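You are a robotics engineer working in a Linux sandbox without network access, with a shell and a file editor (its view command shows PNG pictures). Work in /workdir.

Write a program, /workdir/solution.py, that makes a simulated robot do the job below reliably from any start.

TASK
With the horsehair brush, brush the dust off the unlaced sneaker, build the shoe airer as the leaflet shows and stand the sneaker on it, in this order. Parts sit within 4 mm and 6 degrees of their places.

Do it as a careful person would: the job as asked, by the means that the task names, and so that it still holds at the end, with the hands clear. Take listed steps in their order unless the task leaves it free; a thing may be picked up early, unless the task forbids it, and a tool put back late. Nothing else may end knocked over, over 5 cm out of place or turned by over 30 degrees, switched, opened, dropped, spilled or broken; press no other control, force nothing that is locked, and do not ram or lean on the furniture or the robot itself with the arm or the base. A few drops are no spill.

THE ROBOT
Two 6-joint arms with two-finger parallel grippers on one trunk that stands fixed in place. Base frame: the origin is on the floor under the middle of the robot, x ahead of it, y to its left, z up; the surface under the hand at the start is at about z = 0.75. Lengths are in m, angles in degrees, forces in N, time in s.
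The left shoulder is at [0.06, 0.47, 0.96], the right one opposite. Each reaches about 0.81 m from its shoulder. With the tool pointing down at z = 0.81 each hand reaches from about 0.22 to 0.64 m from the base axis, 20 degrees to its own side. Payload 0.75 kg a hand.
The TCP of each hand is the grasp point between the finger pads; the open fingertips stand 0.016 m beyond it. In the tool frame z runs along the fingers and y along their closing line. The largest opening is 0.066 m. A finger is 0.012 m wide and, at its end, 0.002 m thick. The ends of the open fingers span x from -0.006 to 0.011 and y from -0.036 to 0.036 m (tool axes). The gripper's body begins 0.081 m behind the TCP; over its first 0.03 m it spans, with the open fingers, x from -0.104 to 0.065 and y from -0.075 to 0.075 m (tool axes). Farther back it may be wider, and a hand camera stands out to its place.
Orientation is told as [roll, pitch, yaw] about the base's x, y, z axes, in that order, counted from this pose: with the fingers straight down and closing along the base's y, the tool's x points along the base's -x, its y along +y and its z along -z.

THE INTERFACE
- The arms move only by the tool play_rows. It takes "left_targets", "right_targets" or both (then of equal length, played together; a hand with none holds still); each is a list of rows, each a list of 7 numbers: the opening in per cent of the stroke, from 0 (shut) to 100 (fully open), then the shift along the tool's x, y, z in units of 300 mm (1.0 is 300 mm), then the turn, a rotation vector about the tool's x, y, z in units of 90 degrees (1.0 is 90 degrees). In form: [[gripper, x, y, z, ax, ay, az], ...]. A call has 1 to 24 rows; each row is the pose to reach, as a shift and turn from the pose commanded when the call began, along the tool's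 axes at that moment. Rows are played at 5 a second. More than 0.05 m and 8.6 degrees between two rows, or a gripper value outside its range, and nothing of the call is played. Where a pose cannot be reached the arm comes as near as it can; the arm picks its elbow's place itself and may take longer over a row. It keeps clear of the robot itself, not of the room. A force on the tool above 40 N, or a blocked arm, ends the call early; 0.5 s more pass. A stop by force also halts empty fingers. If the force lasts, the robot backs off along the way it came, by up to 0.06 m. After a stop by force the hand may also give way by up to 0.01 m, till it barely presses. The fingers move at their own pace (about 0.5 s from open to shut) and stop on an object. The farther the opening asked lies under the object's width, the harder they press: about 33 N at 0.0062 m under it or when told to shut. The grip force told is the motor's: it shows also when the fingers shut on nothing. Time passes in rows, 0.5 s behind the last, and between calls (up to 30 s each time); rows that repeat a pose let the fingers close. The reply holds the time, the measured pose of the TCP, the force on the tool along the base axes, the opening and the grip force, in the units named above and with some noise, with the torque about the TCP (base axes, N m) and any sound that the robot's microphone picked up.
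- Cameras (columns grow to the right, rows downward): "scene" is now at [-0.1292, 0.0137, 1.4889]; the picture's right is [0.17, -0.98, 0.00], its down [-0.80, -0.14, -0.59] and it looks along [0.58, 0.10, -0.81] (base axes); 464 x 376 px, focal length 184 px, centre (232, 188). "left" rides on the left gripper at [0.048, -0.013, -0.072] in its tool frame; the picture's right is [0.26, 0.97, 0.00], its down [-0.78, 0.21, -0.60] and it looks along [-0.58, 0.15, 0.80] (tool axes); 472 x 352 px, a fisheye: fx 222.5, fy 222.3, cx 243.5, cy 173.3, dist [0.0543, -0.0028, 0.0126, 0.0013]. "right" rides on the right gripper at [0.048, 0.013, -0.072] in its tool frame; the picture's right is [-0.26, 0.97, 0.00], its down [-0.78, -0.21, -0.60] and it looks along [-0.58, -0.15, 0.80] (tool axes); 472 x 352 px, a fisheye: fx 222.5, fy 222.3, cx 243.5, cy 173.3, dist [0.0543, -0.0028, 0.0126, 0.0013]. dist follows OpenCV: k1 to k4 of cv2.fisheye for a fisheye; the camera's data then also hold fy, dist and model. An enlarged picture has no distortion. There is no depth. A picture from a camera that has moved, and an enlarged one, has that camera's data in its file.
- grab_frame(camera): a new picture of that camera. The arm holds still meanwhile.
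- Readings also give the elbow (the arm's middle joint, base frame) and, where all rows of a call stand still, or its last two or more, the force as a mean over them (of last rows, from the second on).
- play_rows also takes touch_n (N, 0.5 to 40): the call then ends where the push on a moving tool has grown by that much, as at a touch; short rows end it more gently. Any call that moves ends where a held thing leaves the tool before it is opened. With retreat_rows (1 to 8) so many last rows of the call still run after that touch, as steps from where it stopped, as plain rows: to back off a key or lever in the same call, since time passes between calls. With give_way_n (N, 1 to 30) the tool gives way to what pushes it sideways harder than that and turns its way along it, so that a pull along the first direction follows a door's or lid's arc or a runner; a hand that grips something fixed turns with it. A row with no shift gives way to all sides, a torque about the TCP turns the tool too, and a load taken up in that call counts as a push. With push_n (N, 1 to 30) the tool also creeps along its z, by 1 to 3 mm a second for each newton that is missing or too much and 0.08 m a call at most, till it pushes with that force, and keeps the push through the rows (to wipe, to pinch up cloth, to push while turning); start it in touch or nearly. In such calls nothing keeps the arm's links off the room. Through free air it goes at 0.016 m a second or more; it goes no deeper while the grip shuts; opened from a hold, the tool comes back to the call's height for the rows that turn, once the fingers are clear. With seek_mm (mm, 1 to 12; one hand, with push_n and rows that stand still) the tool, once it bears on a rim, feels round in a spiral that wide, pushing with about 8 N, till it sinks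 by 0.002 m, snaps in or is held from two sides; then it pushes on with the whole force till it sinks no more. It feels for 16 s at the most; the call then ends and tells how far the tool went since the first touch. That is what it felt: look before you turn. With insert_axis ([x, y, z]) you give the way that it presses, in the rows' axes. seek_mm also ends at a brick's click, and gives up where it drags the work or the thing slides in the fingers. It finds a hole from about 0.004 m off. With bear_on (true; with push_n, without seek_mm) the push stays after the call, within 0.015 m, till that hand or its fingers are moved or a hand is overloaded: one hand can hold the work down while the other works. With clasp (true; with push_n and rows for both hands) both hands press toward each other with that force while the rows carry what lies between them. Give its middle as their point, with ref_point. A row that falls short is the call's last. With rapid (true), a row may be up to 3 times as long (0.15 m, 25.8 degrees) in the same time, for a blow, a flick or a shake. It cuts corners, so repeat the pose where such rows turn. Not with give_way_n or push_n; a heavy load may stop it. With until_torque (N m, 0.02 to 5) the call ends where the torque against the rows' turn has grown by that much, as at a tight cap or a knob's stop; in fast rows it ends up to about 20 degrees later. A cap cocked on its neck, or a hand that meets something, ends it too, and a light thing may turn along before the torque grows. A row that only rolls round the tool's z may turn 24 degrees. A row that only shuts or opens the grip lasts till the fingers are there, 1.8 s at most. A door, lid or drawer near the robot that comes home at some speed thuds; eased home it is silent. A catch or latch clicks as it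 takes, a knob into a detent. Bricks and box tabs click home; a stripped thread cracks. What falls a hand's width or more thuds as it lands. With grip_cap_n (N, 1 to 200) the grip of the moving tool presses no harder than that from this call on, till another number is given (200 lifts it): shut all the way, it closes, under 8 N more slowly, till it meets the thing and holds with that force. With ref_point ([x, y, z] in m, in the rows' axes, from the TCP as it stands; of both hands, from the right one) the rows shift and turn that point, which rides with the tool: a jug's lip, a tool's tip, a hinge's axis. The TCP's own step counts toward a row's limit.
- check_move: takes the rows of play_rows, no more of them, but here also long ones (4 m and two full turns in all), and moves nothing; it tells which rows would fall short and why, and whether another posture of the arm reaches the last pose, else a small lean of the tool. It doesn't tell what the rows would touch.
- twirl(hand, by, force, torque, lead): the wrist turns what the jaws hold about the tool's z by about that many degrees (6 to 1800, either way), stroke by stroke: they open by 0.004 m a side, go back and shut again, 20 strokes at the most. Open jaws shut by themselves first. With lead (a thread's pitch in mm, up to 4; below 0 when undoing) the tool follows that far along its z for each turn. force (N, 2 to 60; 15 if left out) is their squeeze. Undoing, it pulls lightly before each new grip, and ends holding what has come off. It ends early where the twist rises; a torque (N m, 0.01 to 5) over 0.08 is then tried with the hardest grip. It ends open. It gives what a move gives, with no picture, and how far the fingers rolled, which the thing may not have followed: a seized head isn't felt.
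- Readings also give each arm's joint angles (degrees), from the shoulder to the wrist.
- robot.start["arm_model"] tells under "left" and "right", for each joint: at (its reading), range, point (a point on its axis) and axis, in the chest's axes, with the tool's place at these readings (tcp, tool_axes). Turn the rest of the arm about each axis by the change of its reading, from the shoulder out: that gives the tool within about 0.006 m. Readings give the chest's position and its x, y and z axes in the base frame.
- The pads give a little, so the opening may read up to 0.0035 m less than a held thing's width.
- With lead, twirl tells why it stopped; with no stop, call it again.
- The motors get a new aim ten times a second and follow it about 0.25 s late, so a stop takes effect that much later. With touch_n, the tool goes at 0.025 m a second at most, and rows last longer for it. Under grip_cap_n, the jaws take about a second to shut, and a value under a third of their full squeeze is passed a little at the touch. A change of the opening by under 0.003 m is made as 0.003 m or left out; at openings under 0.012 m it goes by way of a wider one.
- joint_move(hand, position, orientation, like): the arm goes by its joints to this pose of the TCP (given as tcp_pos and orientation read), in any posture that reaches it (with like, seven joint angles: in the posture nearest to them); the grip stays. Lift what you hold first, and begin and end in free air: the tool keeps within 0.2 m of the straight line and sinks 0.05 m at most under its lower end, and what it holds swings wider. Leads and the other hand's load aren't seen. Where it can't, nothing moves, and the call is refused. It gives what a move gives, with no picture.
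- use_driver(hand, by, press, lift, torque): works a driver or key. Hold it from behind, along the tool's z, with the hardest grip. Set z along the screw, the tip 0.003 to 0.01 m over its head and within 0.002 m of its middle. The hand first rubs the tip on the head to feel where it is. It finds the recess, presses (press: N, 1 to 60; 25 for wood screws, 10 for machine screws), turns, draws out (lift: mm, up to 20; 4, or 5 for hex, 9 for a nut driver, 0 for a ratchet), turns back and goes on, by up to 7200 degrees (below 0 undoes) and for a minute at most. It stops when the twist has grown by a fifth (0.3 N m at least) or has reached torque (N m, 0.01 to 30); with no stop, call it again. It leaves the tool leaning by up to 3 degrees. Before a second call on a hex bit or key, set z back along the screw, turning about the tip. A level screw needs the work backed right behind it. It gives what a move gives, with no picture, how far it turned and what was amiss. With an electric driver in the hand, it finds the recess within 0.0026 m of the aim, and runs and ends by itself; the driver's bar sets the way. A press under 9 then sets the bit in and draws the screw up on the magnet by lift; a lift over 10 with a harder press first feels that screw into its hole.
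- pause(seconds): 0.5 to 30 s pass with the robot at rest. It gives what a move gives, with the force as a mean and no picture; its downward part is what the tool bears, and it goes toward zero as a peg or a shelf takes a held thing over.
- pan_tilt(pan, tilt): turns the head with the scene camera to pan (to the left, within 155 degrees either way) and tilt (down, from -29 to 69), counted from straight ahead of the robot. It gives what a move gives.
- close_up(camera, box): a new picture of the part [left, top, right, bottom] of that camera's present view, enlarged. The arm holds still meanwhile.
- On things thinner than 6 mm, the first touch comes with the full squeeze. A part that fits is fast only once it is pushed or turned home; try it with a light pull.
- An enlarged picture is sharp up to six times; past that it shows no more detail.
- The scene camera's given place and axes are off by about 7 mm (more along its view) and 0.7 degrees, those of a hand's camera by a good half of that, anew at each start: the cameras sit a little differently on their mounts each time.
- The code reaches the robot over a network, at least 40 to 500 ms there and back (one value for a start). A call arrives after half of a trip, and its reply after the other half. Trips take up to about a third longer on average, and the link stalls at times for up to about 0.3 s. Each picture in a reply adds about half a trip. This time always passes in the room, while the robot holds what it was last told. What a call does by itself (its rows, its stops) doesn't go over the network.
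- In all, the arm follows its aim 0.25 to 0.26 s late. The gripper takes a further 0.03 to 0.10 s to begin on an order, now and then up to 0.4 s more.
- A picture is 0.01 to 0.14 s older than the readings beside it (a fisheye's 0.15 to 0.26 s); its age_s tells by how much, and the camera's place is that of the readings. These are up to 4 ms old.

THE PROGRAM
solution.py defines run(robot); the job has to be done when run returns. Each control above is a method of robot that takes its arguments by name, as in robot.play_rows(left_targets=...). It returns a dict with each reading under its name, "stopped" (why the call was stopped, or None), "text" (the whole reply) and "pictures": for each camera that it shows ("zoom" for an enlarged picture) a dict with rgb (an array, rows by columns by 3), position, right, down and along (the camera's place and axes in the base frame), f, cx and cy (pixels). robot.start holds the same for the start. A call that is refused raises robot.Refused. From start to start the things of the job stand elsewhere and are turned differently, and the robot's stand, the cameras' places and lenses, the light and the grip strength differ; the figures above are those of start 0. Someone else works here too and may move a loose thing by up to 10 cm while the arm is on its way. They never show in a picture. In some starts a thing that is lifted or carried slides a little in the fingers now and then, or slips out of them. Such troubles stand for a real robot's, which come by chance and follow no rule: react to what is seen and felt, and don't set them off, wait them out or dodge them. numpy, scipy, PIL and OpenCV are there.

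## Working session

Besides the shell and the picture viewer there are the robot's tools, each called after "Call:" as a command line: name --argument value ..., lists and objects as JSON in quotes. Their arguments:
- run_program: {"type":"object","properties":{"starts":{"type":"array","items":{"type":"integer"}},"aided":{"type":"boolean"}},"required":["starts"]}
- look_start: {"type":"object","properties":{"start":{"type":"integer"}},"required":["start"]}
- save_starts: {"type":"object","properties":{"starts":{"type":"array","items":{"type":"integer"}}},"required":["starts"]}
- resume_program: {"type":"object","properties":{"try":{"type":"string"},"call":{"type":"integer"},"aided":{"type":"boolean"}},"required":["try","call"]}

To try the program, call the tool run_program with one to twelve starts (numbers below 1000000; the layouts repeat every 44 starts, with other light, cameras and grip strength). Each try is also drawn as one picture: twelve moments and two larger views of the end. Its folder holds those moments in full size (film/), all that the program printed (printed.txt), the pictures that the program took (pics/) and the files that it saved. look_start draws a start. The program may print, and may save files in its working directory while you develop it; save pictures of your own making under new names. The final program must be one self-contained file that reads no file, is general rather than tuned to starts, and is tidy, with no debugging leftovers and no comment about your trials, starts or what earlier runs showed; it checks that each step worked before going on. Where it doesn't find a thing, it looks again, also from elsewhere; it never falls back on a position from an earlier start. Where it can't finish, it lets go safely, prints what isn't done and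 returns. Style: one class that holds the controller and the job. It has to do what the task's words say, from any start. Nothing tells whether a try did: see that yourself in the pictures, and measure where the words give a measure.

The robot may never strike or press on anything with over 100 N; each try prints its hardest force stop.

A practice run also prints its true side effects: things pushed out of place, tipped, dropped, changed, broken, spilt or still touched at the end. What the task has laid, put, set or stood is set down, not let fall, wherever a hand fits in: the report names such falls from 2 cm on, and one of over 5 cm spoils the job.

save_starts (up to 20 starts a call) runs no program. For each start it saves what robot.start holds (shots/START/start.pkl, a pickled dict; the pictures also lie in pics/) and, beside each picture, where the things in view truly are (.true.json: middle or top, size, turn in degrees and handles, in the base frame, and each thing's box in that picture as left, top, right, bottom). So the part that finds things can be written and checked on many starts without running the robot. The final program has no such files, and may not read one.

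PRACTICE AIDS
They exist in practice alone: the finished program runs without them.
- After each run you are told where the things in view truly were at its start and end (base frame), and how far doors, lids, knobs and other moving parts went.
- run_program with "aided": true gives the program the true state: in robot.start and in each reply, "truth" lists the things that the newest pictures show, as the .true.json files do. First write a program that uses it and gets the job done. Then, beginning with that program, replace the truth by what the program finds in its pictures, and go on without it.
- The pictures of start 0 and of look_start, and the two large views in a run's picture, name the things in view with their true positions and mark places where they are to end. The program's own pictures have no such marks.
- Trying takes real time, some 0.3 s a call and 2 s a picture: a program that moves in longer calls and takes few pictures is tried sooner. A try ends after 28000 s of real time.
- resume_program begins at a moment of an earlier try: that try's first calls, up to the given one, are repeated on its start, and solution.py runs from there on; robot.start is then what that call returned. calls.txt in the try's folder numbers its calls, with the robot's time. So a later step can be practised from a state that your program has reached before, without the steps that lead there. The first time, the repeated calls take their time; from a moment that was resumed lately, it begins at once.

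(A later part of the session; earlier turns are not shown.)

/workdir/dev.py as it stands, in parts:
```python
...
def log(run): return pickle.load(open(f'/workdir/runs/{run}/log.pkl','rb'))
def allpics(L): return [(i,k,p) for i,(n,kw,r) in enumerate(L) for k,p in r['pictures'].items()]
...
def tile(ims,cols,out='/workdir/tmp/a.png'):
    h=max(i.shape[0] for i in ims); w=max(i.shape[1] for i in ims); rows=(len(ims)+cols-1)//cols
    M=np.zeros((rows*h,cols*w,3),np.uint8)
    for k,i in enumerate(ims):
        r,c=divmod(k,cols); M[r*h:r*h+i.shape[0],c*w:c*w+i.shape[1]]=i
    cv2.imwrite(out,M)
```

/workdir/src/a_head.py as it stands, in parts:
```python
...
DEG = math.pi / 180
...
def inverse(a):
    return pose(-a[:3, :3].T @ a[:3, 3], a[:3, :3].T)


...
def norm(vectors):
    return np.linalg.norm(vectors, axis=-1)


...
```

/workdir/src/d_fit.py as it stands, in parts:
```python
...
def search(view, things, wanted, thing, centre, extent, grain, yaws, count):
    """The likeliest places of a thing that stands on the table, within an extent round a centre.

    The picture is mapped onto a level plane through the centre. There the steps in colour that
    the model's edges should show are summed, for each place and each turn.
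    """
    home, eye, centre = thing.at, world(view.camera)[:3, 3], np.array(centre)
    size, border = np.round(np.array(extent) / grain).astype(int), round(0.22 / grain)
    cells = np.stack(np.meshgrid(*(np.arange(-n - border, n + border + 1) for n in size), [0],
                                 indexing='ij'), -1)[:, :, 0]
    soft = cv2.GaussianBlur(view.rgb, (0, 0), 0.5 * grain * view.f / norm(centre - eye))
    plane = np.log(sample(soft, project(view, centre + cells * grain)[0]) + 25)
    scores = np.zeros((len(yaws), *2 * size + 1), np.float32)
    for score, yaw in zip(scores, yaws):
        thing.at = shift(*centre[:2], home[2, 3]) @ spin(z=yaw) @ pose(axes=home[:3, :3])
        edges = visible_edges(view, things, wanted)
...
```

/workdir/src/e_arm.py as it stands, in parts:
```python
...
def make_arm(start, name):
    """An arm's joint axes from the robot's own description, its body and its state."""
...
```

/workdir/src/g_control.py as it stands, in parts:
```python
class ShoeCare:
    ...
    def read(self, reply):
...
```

```bash
cd /workdir; cat wrap.py dev.py mk.sh e1.py t4.py fing2.py
```

```text
# ======== dev wrapper
import pickle, traceback, time as _time
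np.set_printoptions(precision=2,suppress=True,linewidth=200)
def mmdeg(g): return np.r_[g[:3]/MM,g[3:]/DEG].round(2)
class Spy:
    def __init__(s,robot): s._r=robot; s.start=robot.start; s.Refused=robot.Refused; s.log=[('start',{},robot.start)]; s.n=0
    def __getattr__(s,name):
        def f(**kw):
            r=getattr(s._r,name)(**kw); s.log.append((name,kw,r)); s.n+=1
            if r.get('stopped'): print('  #%d STOP'%s.n,r['stopped'][:150])
            return r
        return f
def truth(r):
    T={}
    for x in r.get('truth') or []: T.setdefault(x['name'],[]).append(x)
    return T
def draw(view,things,wanted=None,s=2,gamma=.7):
    im=(255*(view.rgb[:,:,::-1]/255.)**gamma).astype(np.uint8); im=cv2.resize(im,None,fx=s,fy=s,interpolation=cv2.INTER_CUBIC)
    e=visible_edges(view,things,wanted or things)
    if len(e.points):
      for p,c in zip(project(view,e.points)[0],e.contrast):
        x,y=np.round((p+.5)*s-.5).astype(int); im[y:y+2,x:x+2]=(0,0,255) if norm(c)>.2 else (255,255,0)
    return im
class Dev(ShoeCare):
    def measure(self,views,wanted,loose=(),arm=None,**kw):
        t0=_time.process_time(); before=[n.at.copy() for n,_ in loose]; tb=arm.tool.at.copy() if arm else None
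        r=super().measure(views,wanted,loose,arm,**kw); n=self.robot.n
        print('  #%d measure'%n,[getattr(w,'name','') for w in wanted][:4],'OK' if r.good else 'BAD','found',np.round(r.found,2)[:5],r.count[:5],'tool',mmdeg(gap(tb,arm.tool.at)) if arm else '',[ (getattr(x,'name',''),mmdeg(gap(b,x.at)).round(1).tolist()) for b,(x,_) in zip(before,loose)][:3],'%.1fs'%(_time.process_time()-t0))
        ims=[draw(v,self.in_sight(),wanted) for v in views]; h=max(i.shape[0] for i in ims)
        cv2.imwrite('m%04d_%d.jpg'%(n,getattr(self,'_k',0)),np.hstack([np.pad(i,((0,h-i.shape[0]),(0,0),(0,0))) for i in ims]),[1,85]); self._k=getattr(self,'_k',0)+1
        return r
def run(robot):
    spy=Spy(robot)
    try: experiment(Dev(spy),truth(robot.start))
    except Exception: traceback.print_exc(); print(traceback.format_exc())
    finally: pickle.dump(spy.log,open('log.pkl','wb'))
import glob,pickle,sys,time
for _f in sorted(glob.glob('/workdir/src/[a-f]_*.py')): exec(compile(open(_f).read(),_f,'exec'))
np.set_printoptions(precision=2,suppress=True,linewidth=220)
def log(run): return pickle.load(open(f'/workdir/runs/{run}/log.pkl','rb'))
def allpics(L): return [(i,k,p) for i,(n,kw,r) in enumerate(L) for k,p in r['pictures'].items()]
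def truth(r):
    T={}
    for x in r.get('truth') or []: T.setdefault(x['name'],[]).append(x)
    return T
def mmdeg(g): return np.r_[g[:3]/MM,g[3:]/DEG]
def draw(view,things,wanted=None,s=2,gamma=.7,box=None):
    im=(255*(view.rgb[:,:,::-1]/255.)**gamma).astype(np.uint8); im=cv2.resize(im,None,fx=s,fy=s,interpolation=cv2.INTER_CUBIC)
    e=visible_edges(view,things,wanted or things); px=project(view,e.points)[0]
    for p,c in zip(px,e.contrast):
        x,y=np.round((p+.5)*s-.5).astype(int); im[y:y+2,x:x+2]=(0,0,255) if norm(c)>.2 else (255,255,0)
    return im if box is None else im[int(box[1]*s):int(box[3]*s),int(box[0]*s):int(box[2]*s)]
def tile(ims,cols,out='/workdir/tmp/a.png'):
    h=max(i.shape[0] for i in ims); w=max(i.shape[1] for i in ims); rows=(len(ims)+cols-1)//cols
    M=np.zeros((rows*h,cols*w,3),np.uint8)
    for k,i in enumerate(ims):
        r,c=divmod(k,cols); M[r*h:r*h+i.shape[0],c*w:c*w+i.shape[1]]=i
    cv2.imwrite(out,M)
#!/bin/bash
# mk.sh [exp]  -> solution.py ; with an experiment file the dev wrapper is appended
cd /workdir
if [ -n "$1" ]; then cat src/[a-y]_*.py wrap.py $1 > solution.py; else cat src/[a-z]_*.py > solution.py; fi
python3 -m py_compile solution.py && wc -l solution.py
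def experiment(s,T):
    L,R=s.arms; rng=np.random.default_rng(1)
    s.go(R,shift(z=1.13-R.tool.at[2,3])@R.tool.at); s.swing(R,(.33,-.55,1.13),-40); s.swing(L,(.28,.66,1.08),40)
    s.read(s.robot.pan_tilt(pan=0,tilt=55)); p=s.robot.grab_frame(camera='scene')['pictures']['scene']; s.head.at=camera_pose(p); s.overview=make_view(p,s.head)
    f=T['airer foot'][0]['centre']; B=frame(shift(f[0],f[1],.756),None,BOARD,name='board'); F=frame(B.at.copy(),None,FOOT,name='foot')
    C=frame(None,B,CLEATS,name='cleats'); S=[frame(B.at@shift(x,.275),None,SIDE,name='side') for x in (-.05,.05)]
    s.things+=[B,F,C]+S
    V=[s.head_view(apply(B.at,[(-.13,y-.16,0),(.13,y+.16,.05),(.13,y-.16,.05),(-.13,y+.16,0)])) for y in (.28,0,-.28)]
    s.measure(V,[F,B,C]+S,[(s.head,spread([5,5,8],.5))]+[(x,spread([1,2,0],[0,0,.3])) for x in S],tries=64)
    for arm in s.arms:
        V=[]
        for o in (STROKE/3,STROKE):
            s.grip(arm,o,5); v=s.hand_view(arm)
            s.measure([v],arm.fingers,[(arm.camera,spread([2.2,2.2,4],.3))],tries=64)
            print(arm.name,mmdeg(gap(arm.mount,arm.camera.at))); arm.camera.at=arm.mount
        s.measure([v],arm.fingers,[(arm.camera,spread([2.2,2.2,4],.3))],tries=64)
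    for arm,sg in ((L,1),(R,-1)):
        n=0
        s.go(arm,shift(.3,sg*.25,1.0)@DOWN)
        while n<8:
            t=shift(f[0]+rng.uniform(-.06,.05),f[1]+rng.uniform(-.15,.15),rng.uniform(.86,.92))@spin(z=rng.choice([0,0,-90,90])+rng.uniform(-5,5))@spin(y=-rng.uniform(0,25))@DOWN
            if joints_for(arm,t) is None: continue
            n+=1; s.go(arm,t); print(arm.name,'arrive',mmdeg(gap(t,arm.tool.at)),'stretch',round(stretch(arm,t),3))
            s.measure([s.hand_view(arm)],[F,B]+S,arm=arm,tries=64)
            for rep in range(2):
                for k in range(8):
                    e=gap(arm.tool.at,t)
                    if max(norm(e[:3]),.1*norm(e[3:]))<.5*MM: break
                    s.go(arm,t,pace=10*MM); print('     servo',mmdeg(gap(t,arm.tool.at)))
                t=shift(z=-.012)@t
                s.go(arm,t,pace=4*MM); print('   down',mmdeg(gap(t,arm.tool.at)))
                if n%3: break
            s.measure([s.hand_view(arm)],[F,B]+S,arm=arm)
        print('friction',arm.friction/DEG,'errors',arm.errors[:12]/DEG,arm.errors[-3:]/MM)
        s.go(arm,shift(.3,sg*.25,1.0)@DOWN); s.swing(arm,(.3,sg*.6,1.1),sg*40)
from dev import *
BRUSH=make_shape([block((-54,54),(-19,19),(19,42))],(200,130,55),3*MM); BRISTLES=make_shape([block((-50,50),(-17,17),(0,19))],(35,28,25),3*MM)
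ims=[]
for st in (0,4,8,12,17):
    L=log(f'006_start{st}'); P=[p for i,k,p in allpics(L)]; T=truth(L[0][2]); head=frame(camera_pose(P[3])); V=[make_view(p,head) for p in P[3:]]
    B=frame(shift(0,0,.756),None,BOARD); F=frame(None,B,FOOT); things=[frame(shape=TABLE),frame(shape=PLATFORM),B,F]
    t0=time.time(); c=search(V[0],things,[F,B],B,(.37,.08,.76),(.15,.25),.005,[0],3); print(st,'foot',[(round(s,2),a[:2,3].round(3)) for s,a in c],T['airer foot'][0]['centre'],time.time()-t0)
    B.at=c[0][1]; C=frame(None,B,CLEATS); S=[frame(shift(x,.275),B,SIDE) for x in (-.05,.05)]; things+=[C]+S
    r=fit(V[1:5],things,[F,B,C]+S,[(B,spread([10,10,0],[0,0,.3])),(head,spread([4,4,9],.45))]+[(x,spread([1,2,0],[0,0,.3])) for x in S],64); print('  ',np.round(r.found,2),B.at[:3,3]*1000,mmdeg(gap(camera_pose(P[3]),head.at)))
    f=B.at[:3,3]; off=np.array(T['airer foot'][0]['centre'])-f; off[2]=0
    sl=frame(shift(z=.756),None,SLAT); t0=time.time(); c=search(V[4],things+[sl],[sl],sl,f+(0.02,-.27,.015),(.13,.15),.002,np.arange(0,180,4),9); print('  slats',[(round(float(s),2),((a[:2,3]+off[:2])*1000).round().astype(int).tolist(),round(yaw_of(a))) for s,a in c],round(time.time()-t0,1)); print('   true',[(x['centre'][:2],x['yaw']) for x in T['airer slat']])
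    hs=frame(shift(z=.756),None,HEEL_STOP); t0=time.time(); c=search(V[4],things+[hs],[hs],hs,f+(0.02,-.33,.03),(.13,.15),.003,np.arange(0,180,6),3); print('  stop',[(round(float(s),2),((a[:2,3]+off[:2])*1000).round().astype(int).tolist(),round(yaw_of(a))) for s,a in c],round(time.time()-t0,1),[(x['centre'][:2],x['yaw']) for x in T.get('heel stop',[])])
    hs=frame(shift(z=.75),None,BRUSH); h2=frame(None,hs,BRISTLES); t0=time.time(); c=search(V[1],things+[hs,h2],[hs,h2],hs,f+(0.2,-.1,.025),(.15,.2),.003,np.arange(0,180,8),3); print('  brush',[(round(float(s),2),((a[:2,3]+off[:2])*1000).round().astype(int).tolist(),round(yaw_of(a))) for s,a in c],round(time.time()-t0,1),[(x['centre'][:2],x['yaw']) for x in T.get('horsehair brush',[])])
from dev import *
# bundle fit of a richer finger model on all hand pictures with known openings
def finger(s,g):
    return [wedge(((g['a0'],g['a1']),(g['i0']*s,g['o0']*s),g['z']),((g['b0'],g['b1']),(g['i1']*s,g['o1']*s),-32)),
            wedge(((g['b0'],g['b1']),(g['i1']*s,g['o1']*s),-32),((g['c0'],g['c1']),(g['i2']*s,g['o2']*s),-55))]
G=dict(a0=-1.5,a1=9.2,i0=.2,o0=1.,z=18,b0=-18.6,b1=18.8,i1=4.8,o1=25,c0=-26,c1=28,i2=6,o2=26); keys=list(G)
base=lambda s:[block((-26,28),(6*s,26*s),(-82,-55))]
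def edges_of(B):
    c=np.array(B).reshape(-1,2,2,2,3); return np.vstack([c.take(0,a).reshape(-1,3) for a in (1,2,3)]),np.vstack([c.take(1,a).reshape(-1,3) for a in (1,2,3)])
back=frame(None,None,make_shape([block((-900,900),(-900,900),(200,210)),block((-300,-290),(-900,900),(-300,210))],(170,150,130),1))
tool=frame()
def mk(d,h,items):
    cam=frame(inverse(reading(d,h))@camera_pose(d['pictures'][h]))
    return Record(cam=cam,c0=cam.at.copy(),V=[(make_view(p,cam),w) for p,w in items],h=h)
sets=[]
L=log('009_start0'); P=[p for i,k,p in allpics(L) if k=='left']; sets.append(mk(L[0][2],'left',[(P[1],.022),(P[2],.066),(P[3],.066)]))
P=[p for i,k,p in allpics(L) if k=='right']; sets.append(mk(L[0][2],'right',[(P[1],.022),(P[2],.066),(P[3],.066)]))
L=log('007_start11'); P=allpics(L); sets.append(mk(L[0][2],'left',[(P[j][2],w) for j,w in ((10,.066),(15,.033),(16,.015),(12,.066),(5,.066))]))
for st in range(1,20):
    d=pickle.load(open(f'shots/{st}/start.pkl','rb'))
    for h in ('left','right'): sets.append(mk(d,h,[(d['pictures'][h],d[h+'_gripper_width'])]))
for it in range(7):
    H=np.diag([1/3**2]*len(keys)); rhs=np.zeros(len(keys)); out=[]; mo=[]; SH={sg:make_shape(finger(sg,G),(45,45,45),1*MM) for sg in (1,-1)}; KN={sg:make_shape(base(sg)) for sg in (1,-1)}
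    for s in sets:
        J=[];R=[];Wt=[]; W=[]
        for v,w in s.V:
            F=[frame(shift(0,sg*w/2,0),None,SH[sg],s=sg) for sg in (1,-1)]; v.own=F+[frame(None,f,KN[f.s]) for f in F]; W+=F
        s.cam.at=s.c0.copy(); r=fit([v for v,w in s.V],[back],W,[(s.cam,spread([2.5,2.5,5],.3))],64); out.append(np.mean(r.found)); mo.append(mmdeg(gap(np.eye(4),inverse(s.c0)@s.cam.at))); s.W=W
        for v,w in s.V:
            e=visible_edges(v,[back],W); px=project(v,e.points)[0]
            rate=np.stack([project(v,e.points+1e-5*a)[0]-px for a in np.eye(3)],2)/1e-5
            n=unit(np.einsum('nik,nk->ni',rate,e.tangents))[:,::-1]*(1,-1); pull=np.einsum('ni,nik->nk',n,rate); sg=np.sign((pull*e.aside).sum(1))[:,None]; n*=sg; pull*=sg
            pl,st,signed=edge_peaks(v,px,n,e.contrast,14); wd=max(.8,3.5-it*.6)*(v.f/222)**.7
            b=st*np.exp(-.5*(pl/wd)**2); tot=b.sum(1)+.1; R.append((b*pl).sum(1)/(tot-.1+1e-9)); Wt.append((1-.1/tot)*np.where(signed,1,.02)*(1 if len(s.V)==1 else 3))
            Jg=np.zeros((len(px),len(keys)))
            for o in set(e.owner):
                m=e.owner==o; t=W[o]; q=apply(inverse(world(t)),e.points[m]); a,bb=edges_of(finger(t.s,G)); d=bb-a
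                tt=(((q[:,None]-a)*d).sum(2)/((d*d).sum(1)+1e-15)).clip(0,1); j=norm(a+tt[...,None]*d-q[:,None]).argmin(1); tt=tt[np.arange(len(q)),j][:,None]
                for kk,k in enumerate(keys):
                    a2,b2=edges_of(finger(t.s,dict(G,**{k:G[k]+1e-3}))); Jg[m,kk]=((((a2-a)[j]*(1-tt)+(b2-bb)[j]*tt)/1e-3)*pull[m]).sum(1)
            T=s.cam.at[:3,:3]; J.append(np.c_[Jg,-pull@T*[.0025,.0025,.005],-np.cross(e.points-world(s.cam)[:3,3],pull)@T*.3*DEG])
        J=np.vstack(J);R=np.concatenate(R);Wt=np.concatenate(Wt)*.3; N=(J.T*Wt)@J; g=J.T@(Wt*R); n=len(keys); C=np.linalg.inv(N[n:,n:]+np.eye(6)); g[n:]-=mo[-1]/[2.5,2.5,5,.3,.3,.3]
        H+=N[:n,:n]-N[:n,n:]@C@N[n:,:n]; rhs+=g[:n]-N[:n,n:]@C@g[n:]
    for k,x in zip(keys,np.linalg.solve(H,rhs)): G[k]+=x
    mo=np.array(mo)
    if it>4: print({k:round(float(v),1) for k,v in G.items()},np.mean(out),np.sort(out)[:4],'\n',mo[3::2].mean(0),mo[4::2].mean(0),mo.std(0),'\n',mo[:3])
tile([draw(v,[back],s.W,s=1.4 if 0 else 2,gamma=.6)[100:600,:] for s in sets[:3] for v,w in s.V[:2]],2)
```

View /workdir/start0/pics/000_scene.png

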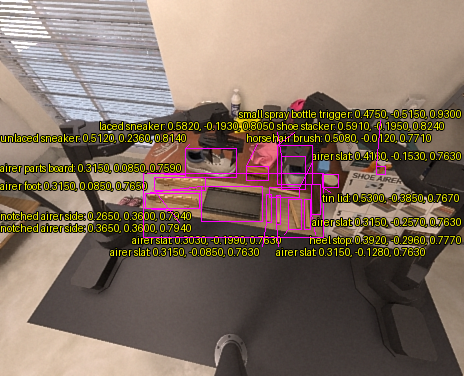

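```bash
cd /workdir; cat > tmp/v1.py <<'E'
from dev import *
L=log('006_start4'); P=[p for i,k,p in allpics(L)]
tile([np.ascontiguousarray(p['rgb'][:,:,::-1]) for p in P[3:10]],3)
for p in P[3:]: print(p['rgb'].shape,p['f'])
E
PYTHONPATH=. python3 tmp/v1.py; python3 -c "
import json;d=json.load(open('/workdir/shots/4/pics/000_scene.true.json'));print(json.dumps(d)[:4000])"
```

```text
{"time_s": 0.0, "things": [{"name": "horsehair brush", "centre": [0.496, -0.023, 0.771], "size": [0.108, 0.04, 0.043], "yaw": -79.0, "tilt": 0, "foot_top_z": [0.75, 0.793], "box": [259, 206, 286, 219]}, {"name": "unlaced sneaker", "centre": [0.571, 0.218, 0.814], "size": [0.267, 0.107, 0.128], "yaw": 58.0, "tilt": 0, "foot_top_z": [0.75, 0.878], "box": [203, 175, 246, 211]}, {"name": "notched airer side", "centre": [0.265, 0.36, 0.794], "size": [0.25, 0.008, 0.076], "yaw": -90.0, "tilt": 0, "foot_top_z": [0.756, 0.832], "box": [137, 230, 200, 250]}, {"name": "notched airer side", "centre": [0.365, 0.36, 0.794], "size": [0.25, 0.008, 0.076], "yaw": -90.0, "tilt": 0, "foot_top_z": [0.756, 0.832], "box": [150, 211, 208, 229]}, {"name": "heel stop", "centre": [0.315, -0.3, 0.777], "size": [0.015, 0.144, 0.042], "yaw": -90.0, "tilt": 0, "foot_top_z": [0.756, 0.798], "box": [339, 243, 354, 286]}, {"name": "airer slat", "centre": [0.315, -0.257, 0.763], "size": [0.015, 0.144, 0.015], "yaw": -90.0, "tilt": 0, "foot_top_z": [0.756, 0.771], "box": [327, 244, 337, 283]}, {"name": "airer slat", "centre": [0.315, -0.214, 0.763], "size": [0.015, 0.144, 0.015], "yaw": -90.0, "tilt": 0, "foot_top_z": [0.756, 0.771], "box": [316, 242, 324, 280]}, {"name": "airer slat", "centre": [0.315, -0.171, 0.763], "size": [0.015, 0.144, 0.015], "yaw": -90.0, "tilt": 0, "foot_top_z": [0.756, 0.771], "box": [305, 240, 311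, 278]}, {"name": "airer slat", "centre": [0.315, -0.128, 0.763], "size": [0.015, 0.144, 0.015], "yaw": -90.0, "tilt": 0, "foot_top_z": [0.756, 0.771], "box": [293, 238, 298, 275]}, {"name": "airer slat", "centre": [0.359, -0.089, 0.763], "size": [0.015, 0.144, 0.015], "yaw": -83.0, "tilt": 0, "foot_top_z": [0.756, 0.771], "box": [282, 227, 290, 261]}, {"name": "airer foot", "centre": [0.315, 0.085, 0.765], "size": [0.27, 0.15, 0.018], "yaw": -90.0, "tilt": 0, "foot_top_z": [0.756, 0.774], "box": [201, 224, 276, 271]}, {"name": "airer parts board", "centre": [0.315, 0.085, 0.759], "size": [0.81, 0.235, 0.018], "yaw": -90.0, "tilt": 0, "foot_top_z": [0.75, 0.768], "box": [133, 206, 354, 296]}, {"name": "shoe stacker", "centre": [0.591, -0.195, 0.824], "size": [0.147, 0.235, 0.148], "yaw": -92.0, "tilt": 0, "foot_top_z": [0.75, 0.898], "box": [293, 171, 335, 225]}, {"name": "laced sneaker", "centre": [0.582, -0.193, 0.805], "size": [0.267, 0.107, 0.11], "yaw": 6.0, "tilt": 0, "foot_top_z": [0.75, 0.86], "box": [299, 199, 328, 231]}, {"name": "tin lid", "centre": [0.53, -0.385, 0.767], "size": [0.078, 0.077, 0.011], "yaw": -80.0, "tilt": 0, "foot_top_z": [0.761, 0.772], "box": [348, 213, 368, 230]}, {"name": "small spray bottle trigger", "centre": [0.475, -0.515, 0.93], "handles": [[0.468, -0.517, 0.925]], "moves": "turns", "axis": [0.17, -0.98, 0.0], "pivot": [0.479, -0.515, 0.953], "now": -0.0, "shut_open": [0.0, 20.0], "box": [415, 208, 426, 218]}]}Traceback (most recent call last):
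  File "/workdir/tmp/v1.py", line 1, in <module>
    from dev import *
  File "/workdir/dev.py", line 2, in <module>
    for _f in sorted(glob.glob('/workdir/src/[a-f]_*.py')): exec(compile(open(_f).read(),_f,'exec'))
                                                            ~~~~^^^^^^^^^^^^^^^^^^^^^^^^^^^^^^^^^^^^
  File "/workdir/src/a_head.py", line 12, in <module>
    import cv2
ModuleNotFoundError: No module named 'cv2'
```

View /workdir/tmp/a.png

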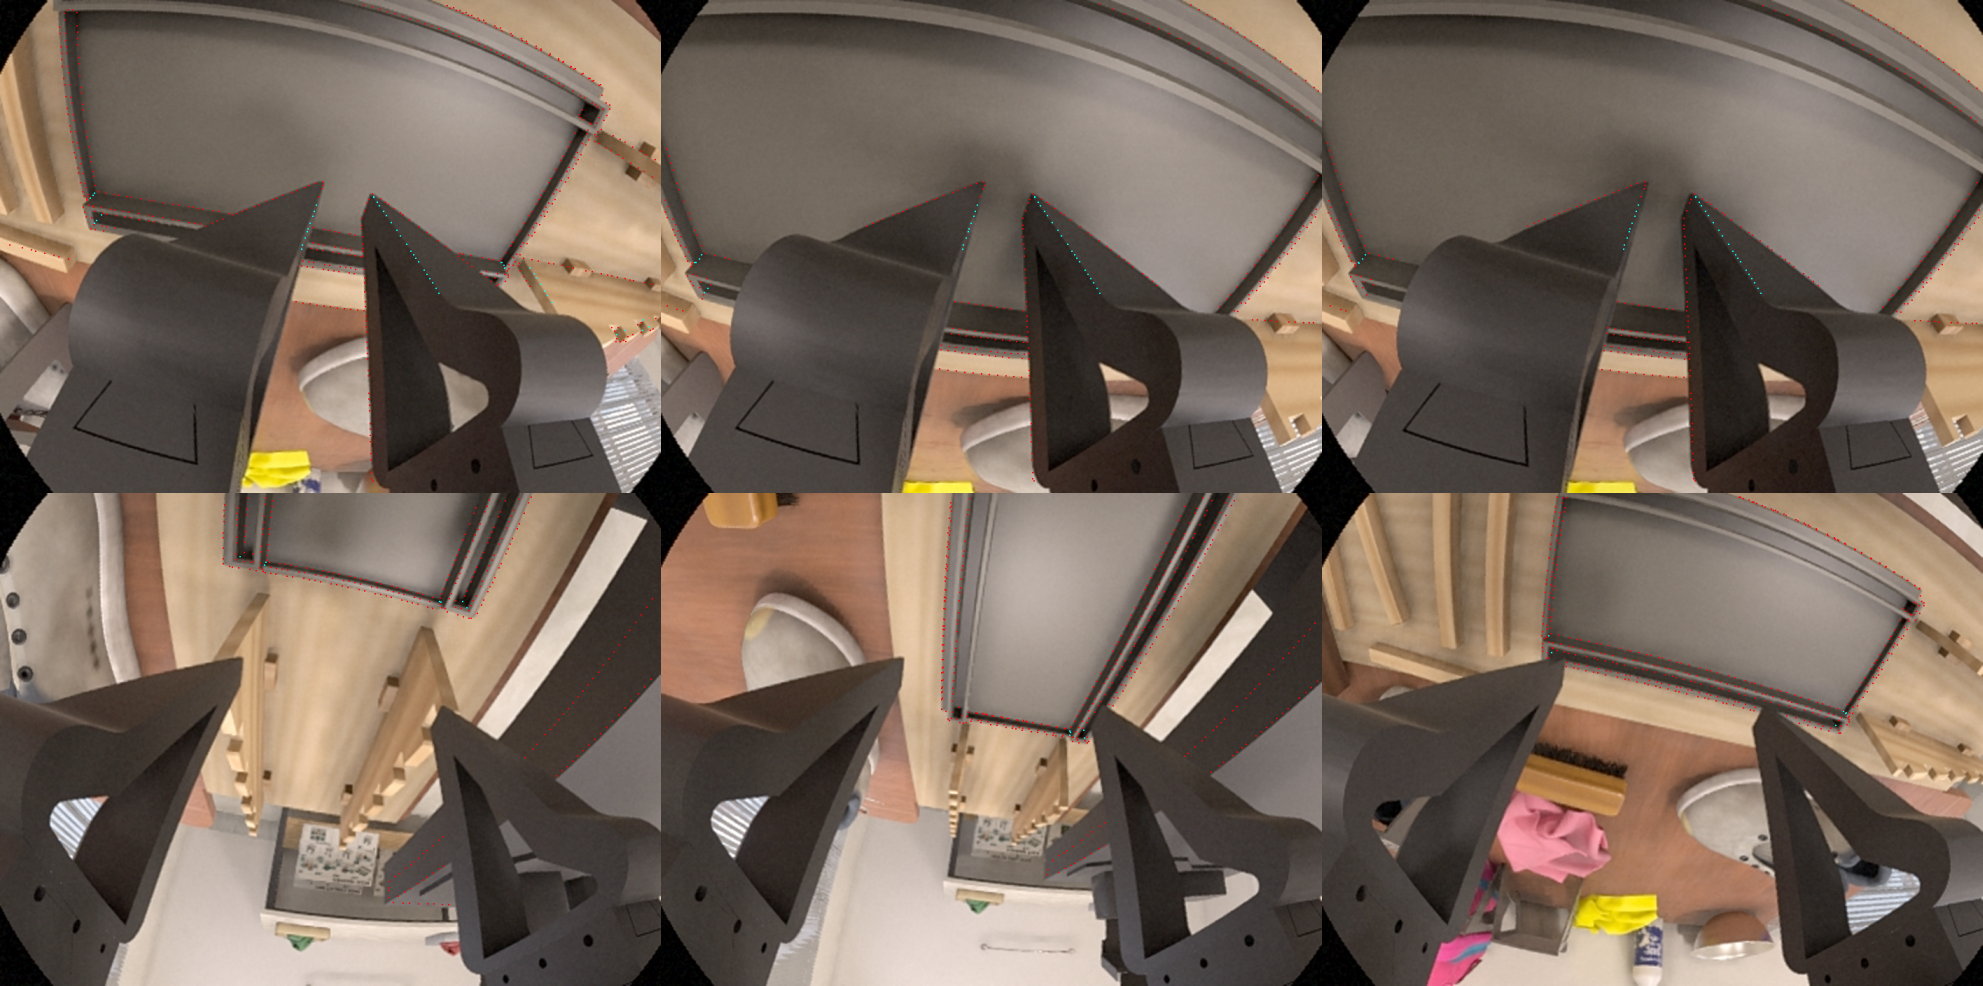

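```bash
cd /workdir; cat > py <<'E'
#!/bin/bash
cd /workdir; PYTHONPATH=$PYTHONPATH:/workdir python3 "$@"
E
chmod +x py; ./py tmp/v1.py
```

```text
(376, 464, 3) 213.1
(376, 464, 3) 395.5
(376, 464, 3) 1267.6
(376, 464, 3) 1267.6
(376, 464, 3) 1098.6
(376, 464, 3) 1267.6
(376, 464, 3) 1267.6
```

View /workdir/tmp/a.png

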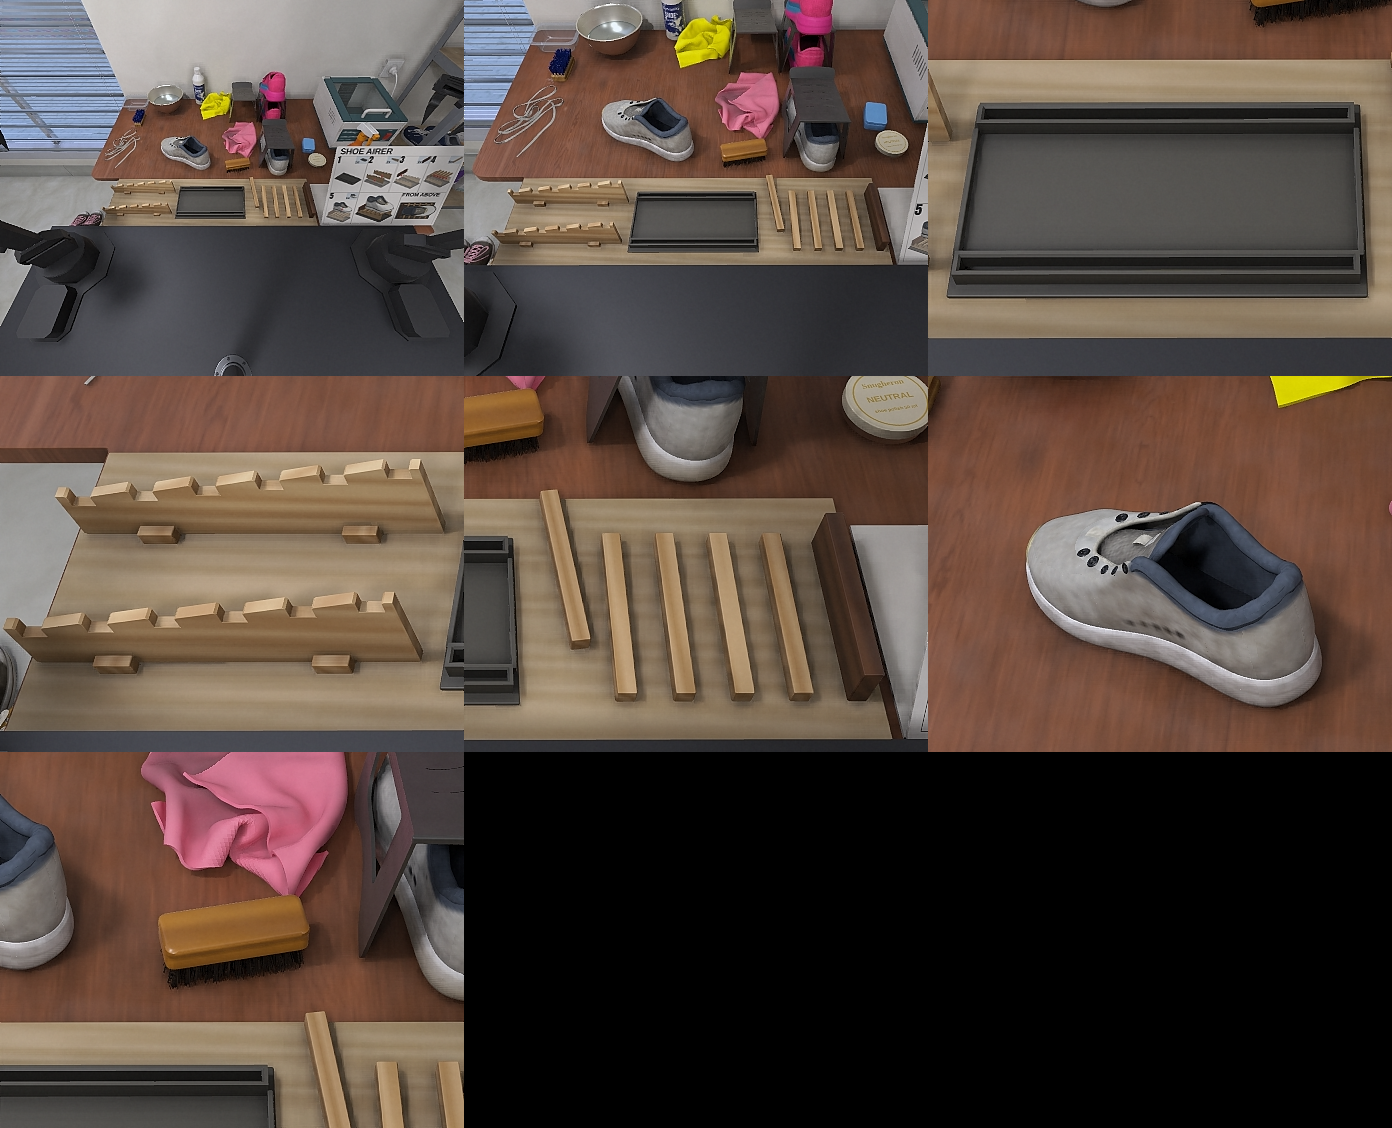

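```bash
cd /workdir; python3 - <<'E'
import re
s=open('src/d_fit.py').read()
s=s.replace("size, border = np.round(np.array(extent) / grain).astype(int), round(0.22 / grain)",
"size = np.round(np.array(extent) / grain).astype(int)\n    border = round((max(norm(part.shape.bounds).max() for part in wanted) + 0.12) / grain)")
open('src/d_fit.py','w').write(s)
E
sed -i 's/c=search(V\[0\],things,\[F,B\]/c=search(V[0],things,[F]/' t4.py; ./py t4.py
```

```text
0 foot [(np.float32(0.99), array([0.32, 0.09])), (np.float32(0.68), array([0.31, 0.01])), (np.float32(0.65), array([0.31, 0.12]))] [0.315, 0.085, 0.765] 0.013826608657836914
   [0.96 0.81 0.87 0.88 0.8 ] [313.32  87.52 756.  ] [-8.62  0.37 17.47 -0.15  0.15 -0.05]
  slats [(0.99, [305, -197], 16), (0.95, [413, -153], 84), (0.93, [313, -83], 0), (0.93, [313, -127], 0), (0.89, [315, -255], 0), (0.84, [327, -83], 0), (0.83, [319, -193], 16), (0.82, [413, -169], 88), (0.81, [327, -125], 0)] 0.4
   true [([0.315, -0.257], -90.0), ([0.416, -0.153], 174.0), ([0.303, -0.199], -75.0), ([0.315, -0.128], -90.0), ([0.315, -0.085], -90.0)]
  stop [(0.68, [320, -104], 0), (0.64, [305, -254], 0), (0.6, [290, -104], 0)] 0.1 [([0.392, -0.296], -89.0)]
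  brush [(0.9, [509, -12], 88), (0.7, [506, -36], 88), (0.66, [545, 21], 176)] 0.1 [([0.508, -0.012], -95.0)]
4 foot [(np.float32(0.98), array([0.31, 0.09])), (np.float32(0.61), array([0.31, 0.01])), (np.float32(0.61), array([0.31, 0.14]))] [0.315, 0.085, 0.765] 0.011151313781738281
   [0.93 0.84 0.95 0.85 0.83] [308.75  83.37 756.  ] [-1.56  0.26  3.57  0.03  0.24 -0.07]
  slats [(0.96, [313, -213], 0), (0.95, [359, -89], 8), (0.95, [313, -255], 0), (0.94, [313, -169], 0), (0.93, [313, -127], 0), (0.84, [321, -277], 0), (0.83, [321, -233], 0), (0.82, [325, -191], 0), (0.81, [311, -189], 0)] 0.3
   true [([0.315, -0.257], -90.0), ([0.315, -0.214], -90.0), ([0.315, -0.171], -90.0), ([0.315, -0.128], -90.0), ([0.359, -0.089], -83.0)]
  stop [(0.84, [314, -302], 0), (0.72, [305, -254], 0), (0.7, [311, -212], 0)] 0.1 [([0.315, -0.3], -90.0)]
  brush [(0.87, [494, -15], 96), (0.67, [500, -36], 104), (0.64, [488, 6], 104)] 0.1 [([0.496, -0.023], -79.0)]
8 foot [(np.float32(0.94), array([0.32, 0.04])), (np.float32(0.71), array([0.32, 0.01])), (np.float32(0.66), array([ 0.32, -0.04]))] [0.315, 0.035, 0.765] 0.01027822494506836
   [0.94 0.88 0.92 0.88 0.82] [316.74  41.24 756.  ] [ 4.48 -0.2  -9.52  0.06 -0.17 -0.11]
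  slats [(0.95, [315, -305], 0), (0.95, [315, -219], 0), (0.95, [315, -261], 0), (0.94, [315, -133], 0), (0.94, [315, -179], 0), (0.85, [323, -283], 0), (0.85, [319, -327], 0), (0.83, [309, -197], 0), (0.83, [307, -239], 0)] 0.3
   true [([0.315, -0.307], -90.0), ([0.315, -0.264], -90.0), ([0.315, -0.221], -90.0), ([0.315, -0.178], -90.0), ([0.315, -0.135], -90.0)]
  stop [(0.94, [314, -349], 0), (0.7, [338, -349], 0), (0.69, [293, -349], 0)] 0.1 [([0.315, -0.35], -90.0)]
  brush [(0.94, [497, -68], 80), (0.72, [491, -89], 80), (0.65, [539, -35], 176)] 0.1 [([0.496, -0.069], -103.0)]
12 foot [(np.float32(0.98), array([0.32, 0.19])), (np.float32(0.7), array([0.32, 0.14])), (np.float32(0.68), array([0.32, 0.23]))] [0.315, 0.185, 0.765] 0.010956764221191406
   [0.91 0.93 0.95 0.86 0.77] [315.96 192.69 756.  ] [-8.44 -0.42 16.02  0.14  0.21 -0.32]
  slats [(0.96, [315, -73], 0), (0.96, [315, -115], 0), (0.94, [315, -157], 0), (0.94, [313, -29], 0), (0.93, [315, 15], 0), (0.8, [321, -179], 0), (0.77, [317, 35], 0), (0.77, [323, -137], 0), (0.75, [309, -93], 0)] 0.3
   true [([0.315, -0.157], -90.0), ([0.315, -0.114], -90.0), ([0.315, -0.071], -90.0), ([0.315, -0.028], -90.0), ([0.315, 0.015], -90.0)]
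  stop [(0.78, [320, -220], 0), (0.74, [293, -220], 0), (0.71, [266, -223], 0)] 0.1 [([0.315, -0.2], -90.0)]
  brush [(0.87, [503, 118], 72), (0.69, [530, 94], 8), (0.67, [509, 139], 80)] 0.1 [([0.505, 0.12], -106.0)]
17 foot [(np.float32(1.0), array([0.42, 0.09])), (np.float32(0.7), array([0.42, 0.05])), (np.float32(0.68), array([0.42, 0.01]))] [0.415, 0.085, 0.765] 0.010345458984375
   [0.89 0.81 0.9  0.82 0.78] [414.13  84.92 756.  ] [ 0.61  0.01  1.29 -0.09  0.32  0.22]
  slats [(0.95, [413, -211], 0), (0.94, [413, -169], 0), (0.93, [413, -255], 0), (0.92, [413, -83], 0), (0.91, [413, -127], 0), (0.81, [405, -233], 0), (0.81, [411, -147], 0), (0.8, [411, -105], 0), (0.78, [407, -191], 0)] 0.3
   true [([0.415, -0.257], -90.0), ([0.415, -0.214], -90.0), ([0.415, -0.171], -90.0), ([0.415, -0.128], -90.0), ([0.415, -0.085], -90.0)]
  stop [(0.79, [411, -302], 0), (0.69, [405, -188], 0), (0.68, [405, -146], 0)] 0.1 [([0.415, -0.3], -90.0)]
  brush [(0.92, [588, -18], 96), (0.7, [588, -39], 96), (0.66, [621, -51], 0)] 0.1 [([0.587, -0.017], -86.0)]
```

```bash
cd /workdir; cat > tmp/lay.py <<'E'
from dev import *
import json
for st in range(20):
    T={}
    for f in glob.glob(f'shots/{st}/pics/*.true.json'):
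        for x in json.load(open(f))['things']:
            if x not in T.setdefault(x['name'],[]): T[x['name']].append(x)
    g=lambda n:(T[n][0]['centre'][:2],T[n][0]['yaw']) if n in T else None
    print(st,'foot',g('airer foot')[0],'snk',g('unlaced sneaker'),'brush',g('horsehair brush'),'stop',g('heel stop'))
d=pickle.load(open('shots/0/start.pkl','rb')); a=make_arm(d,'left'); print(a.limits/DEG, a.home/DEG); print(inverse(a.home_tool)@np.r_[a.points[4],1], a.points)
E
./py tmp/lay.py
```

```text
0 foot [0.315, 0.085] snk ([0.512, 0.236], -89.0) brush ([0.508, -0.012], -95.0) stop ([0.392, -0.296], -89.0)
1 foot [0.315, 0.085] snk ([0.572, 0.218], 118.0) brush ([0.479, -0.039], -91.0) stop ([0.315, -0.3], -90.0)
2 foot [0.365, 0.085] snk ([0.558, 0.239], -89.0) brush ([0.543, -0.002], -105.0) stop ([0.365, -0.3], -90.0)
3 foot [0.315, -0.015] snk ([0.524, 0.118], -86.0) brush ([0.49, -0.107], -72.0) stop ([0.315, -0.4], -90.0)
4 foot [0.315, 0.085] snk ([0.571, 0.218], 58.0) brush ([0.496, -0.023], -79.0) stop ([0.315, -0.3], -90.0)
5 foot [0.315, -0.015] snk ([0.544, 0.123], 99.0) brush ([0.502, -0.135], -80.0) stop ([0.315, -0.4], -90.0)
6 foot [0.315, 0.035] snk ([0.555, 0.139], -74.0) brush ([0.481, -0.094], -87.0) stop ([0.315, -0.35], -90.0)
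7 foot [0.365, -0.015] snk ([0.596, 0.215], 82.0) brush ([0.551, -0.112], -97.0) stop ([0.365, -0.4], -90.0)
8 foot [0.315, 0.035] snk ([0.579, 0.115], 0.0) brush ([0.496, -0.069], -103.0) stop ([0.315, -0.35], -90.0)
9 foot [0.315, 0.035] snk ([0.538, 0.137], 101.0) brush ([0.51, -0.096], -81.0) stop ([0.315, -0.35], -90.0)
10 foot [0.315, 0.035] snk ([0.557, 0.207], 111.0) brush ([0.476, -0.084], -94.0) stop ([0.315, -0.35], -90.0)
11 foot [0.315, 0.185] snk ([0.511, 0.273], -89.0) brush ([0.485, 0.055], -88.0) stop ([0.315, -0.2], -90.0)
12 foot [0.315, 0.185] snk ([0.533, 0.345], 97.0) brush ([0.505, 0.12], -106.0) stop ([0.315, -0.2], -90.0)
13 foot [0.315, 0.085] snk ([0.572, 0.184], -94.0) brush ([0.508, -0.029], -104.0) stop ([0.315, -0.3], -90.0)
14 foot [0.365, 0.085] snk ([0.599, 0.194], -103.0) brush ([0.532, -0.024], -97.0) stop ([0.365, -0.3], -90.0)
15 foot [0.315, 0.085] snk ([0.575, 0.238], -96.0) brush ([0.51, -0.028], -91.0) stop ([0.315, -0.3], -90.0)
16 foot [0.365, 0.085] snk ([0.575, 0.223], -89.0) brush ([0.559, 0.013], -81.0) stop ([0.365, -0.3], -90.0)
17 foot [0.415, 0.085] snk ([0.651, 0.27], 89.0) brush ([0.587, -0.017], -86.0) stop ([0.415, -0.3], -90.0)
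18 foot [0.315, 0.085] snk ([0.551, 0.297], -77.0) brush ([0.495, -0.046], 84.0) stop ([0.315, -0.3], -90.0)
19 foot [0.415, 0.035] snk ([0.628, 0.183], -85.0) brush ([0.602, -0.083], 86.0) stop ([0.415, -0.35], -90.0)
[[-175.  175.]
 [-104.   70.]
 [   2.  178.]
 [-175.  175.]
 [-105.  126.]
 [-175.  175.]] [51.74 15.57 78.74 -0.02 86.65 51.54]
[-0.  -0.  -0.2  1. ] [[0.06 0.47 0.91]
 [0.06 0.47 0.96]
 [0.15 0.36 1.23]
 [0.27 0.21 1.22]
 [0.33 0.13 1.21]
 [0.33 0.13 1.11]]
```

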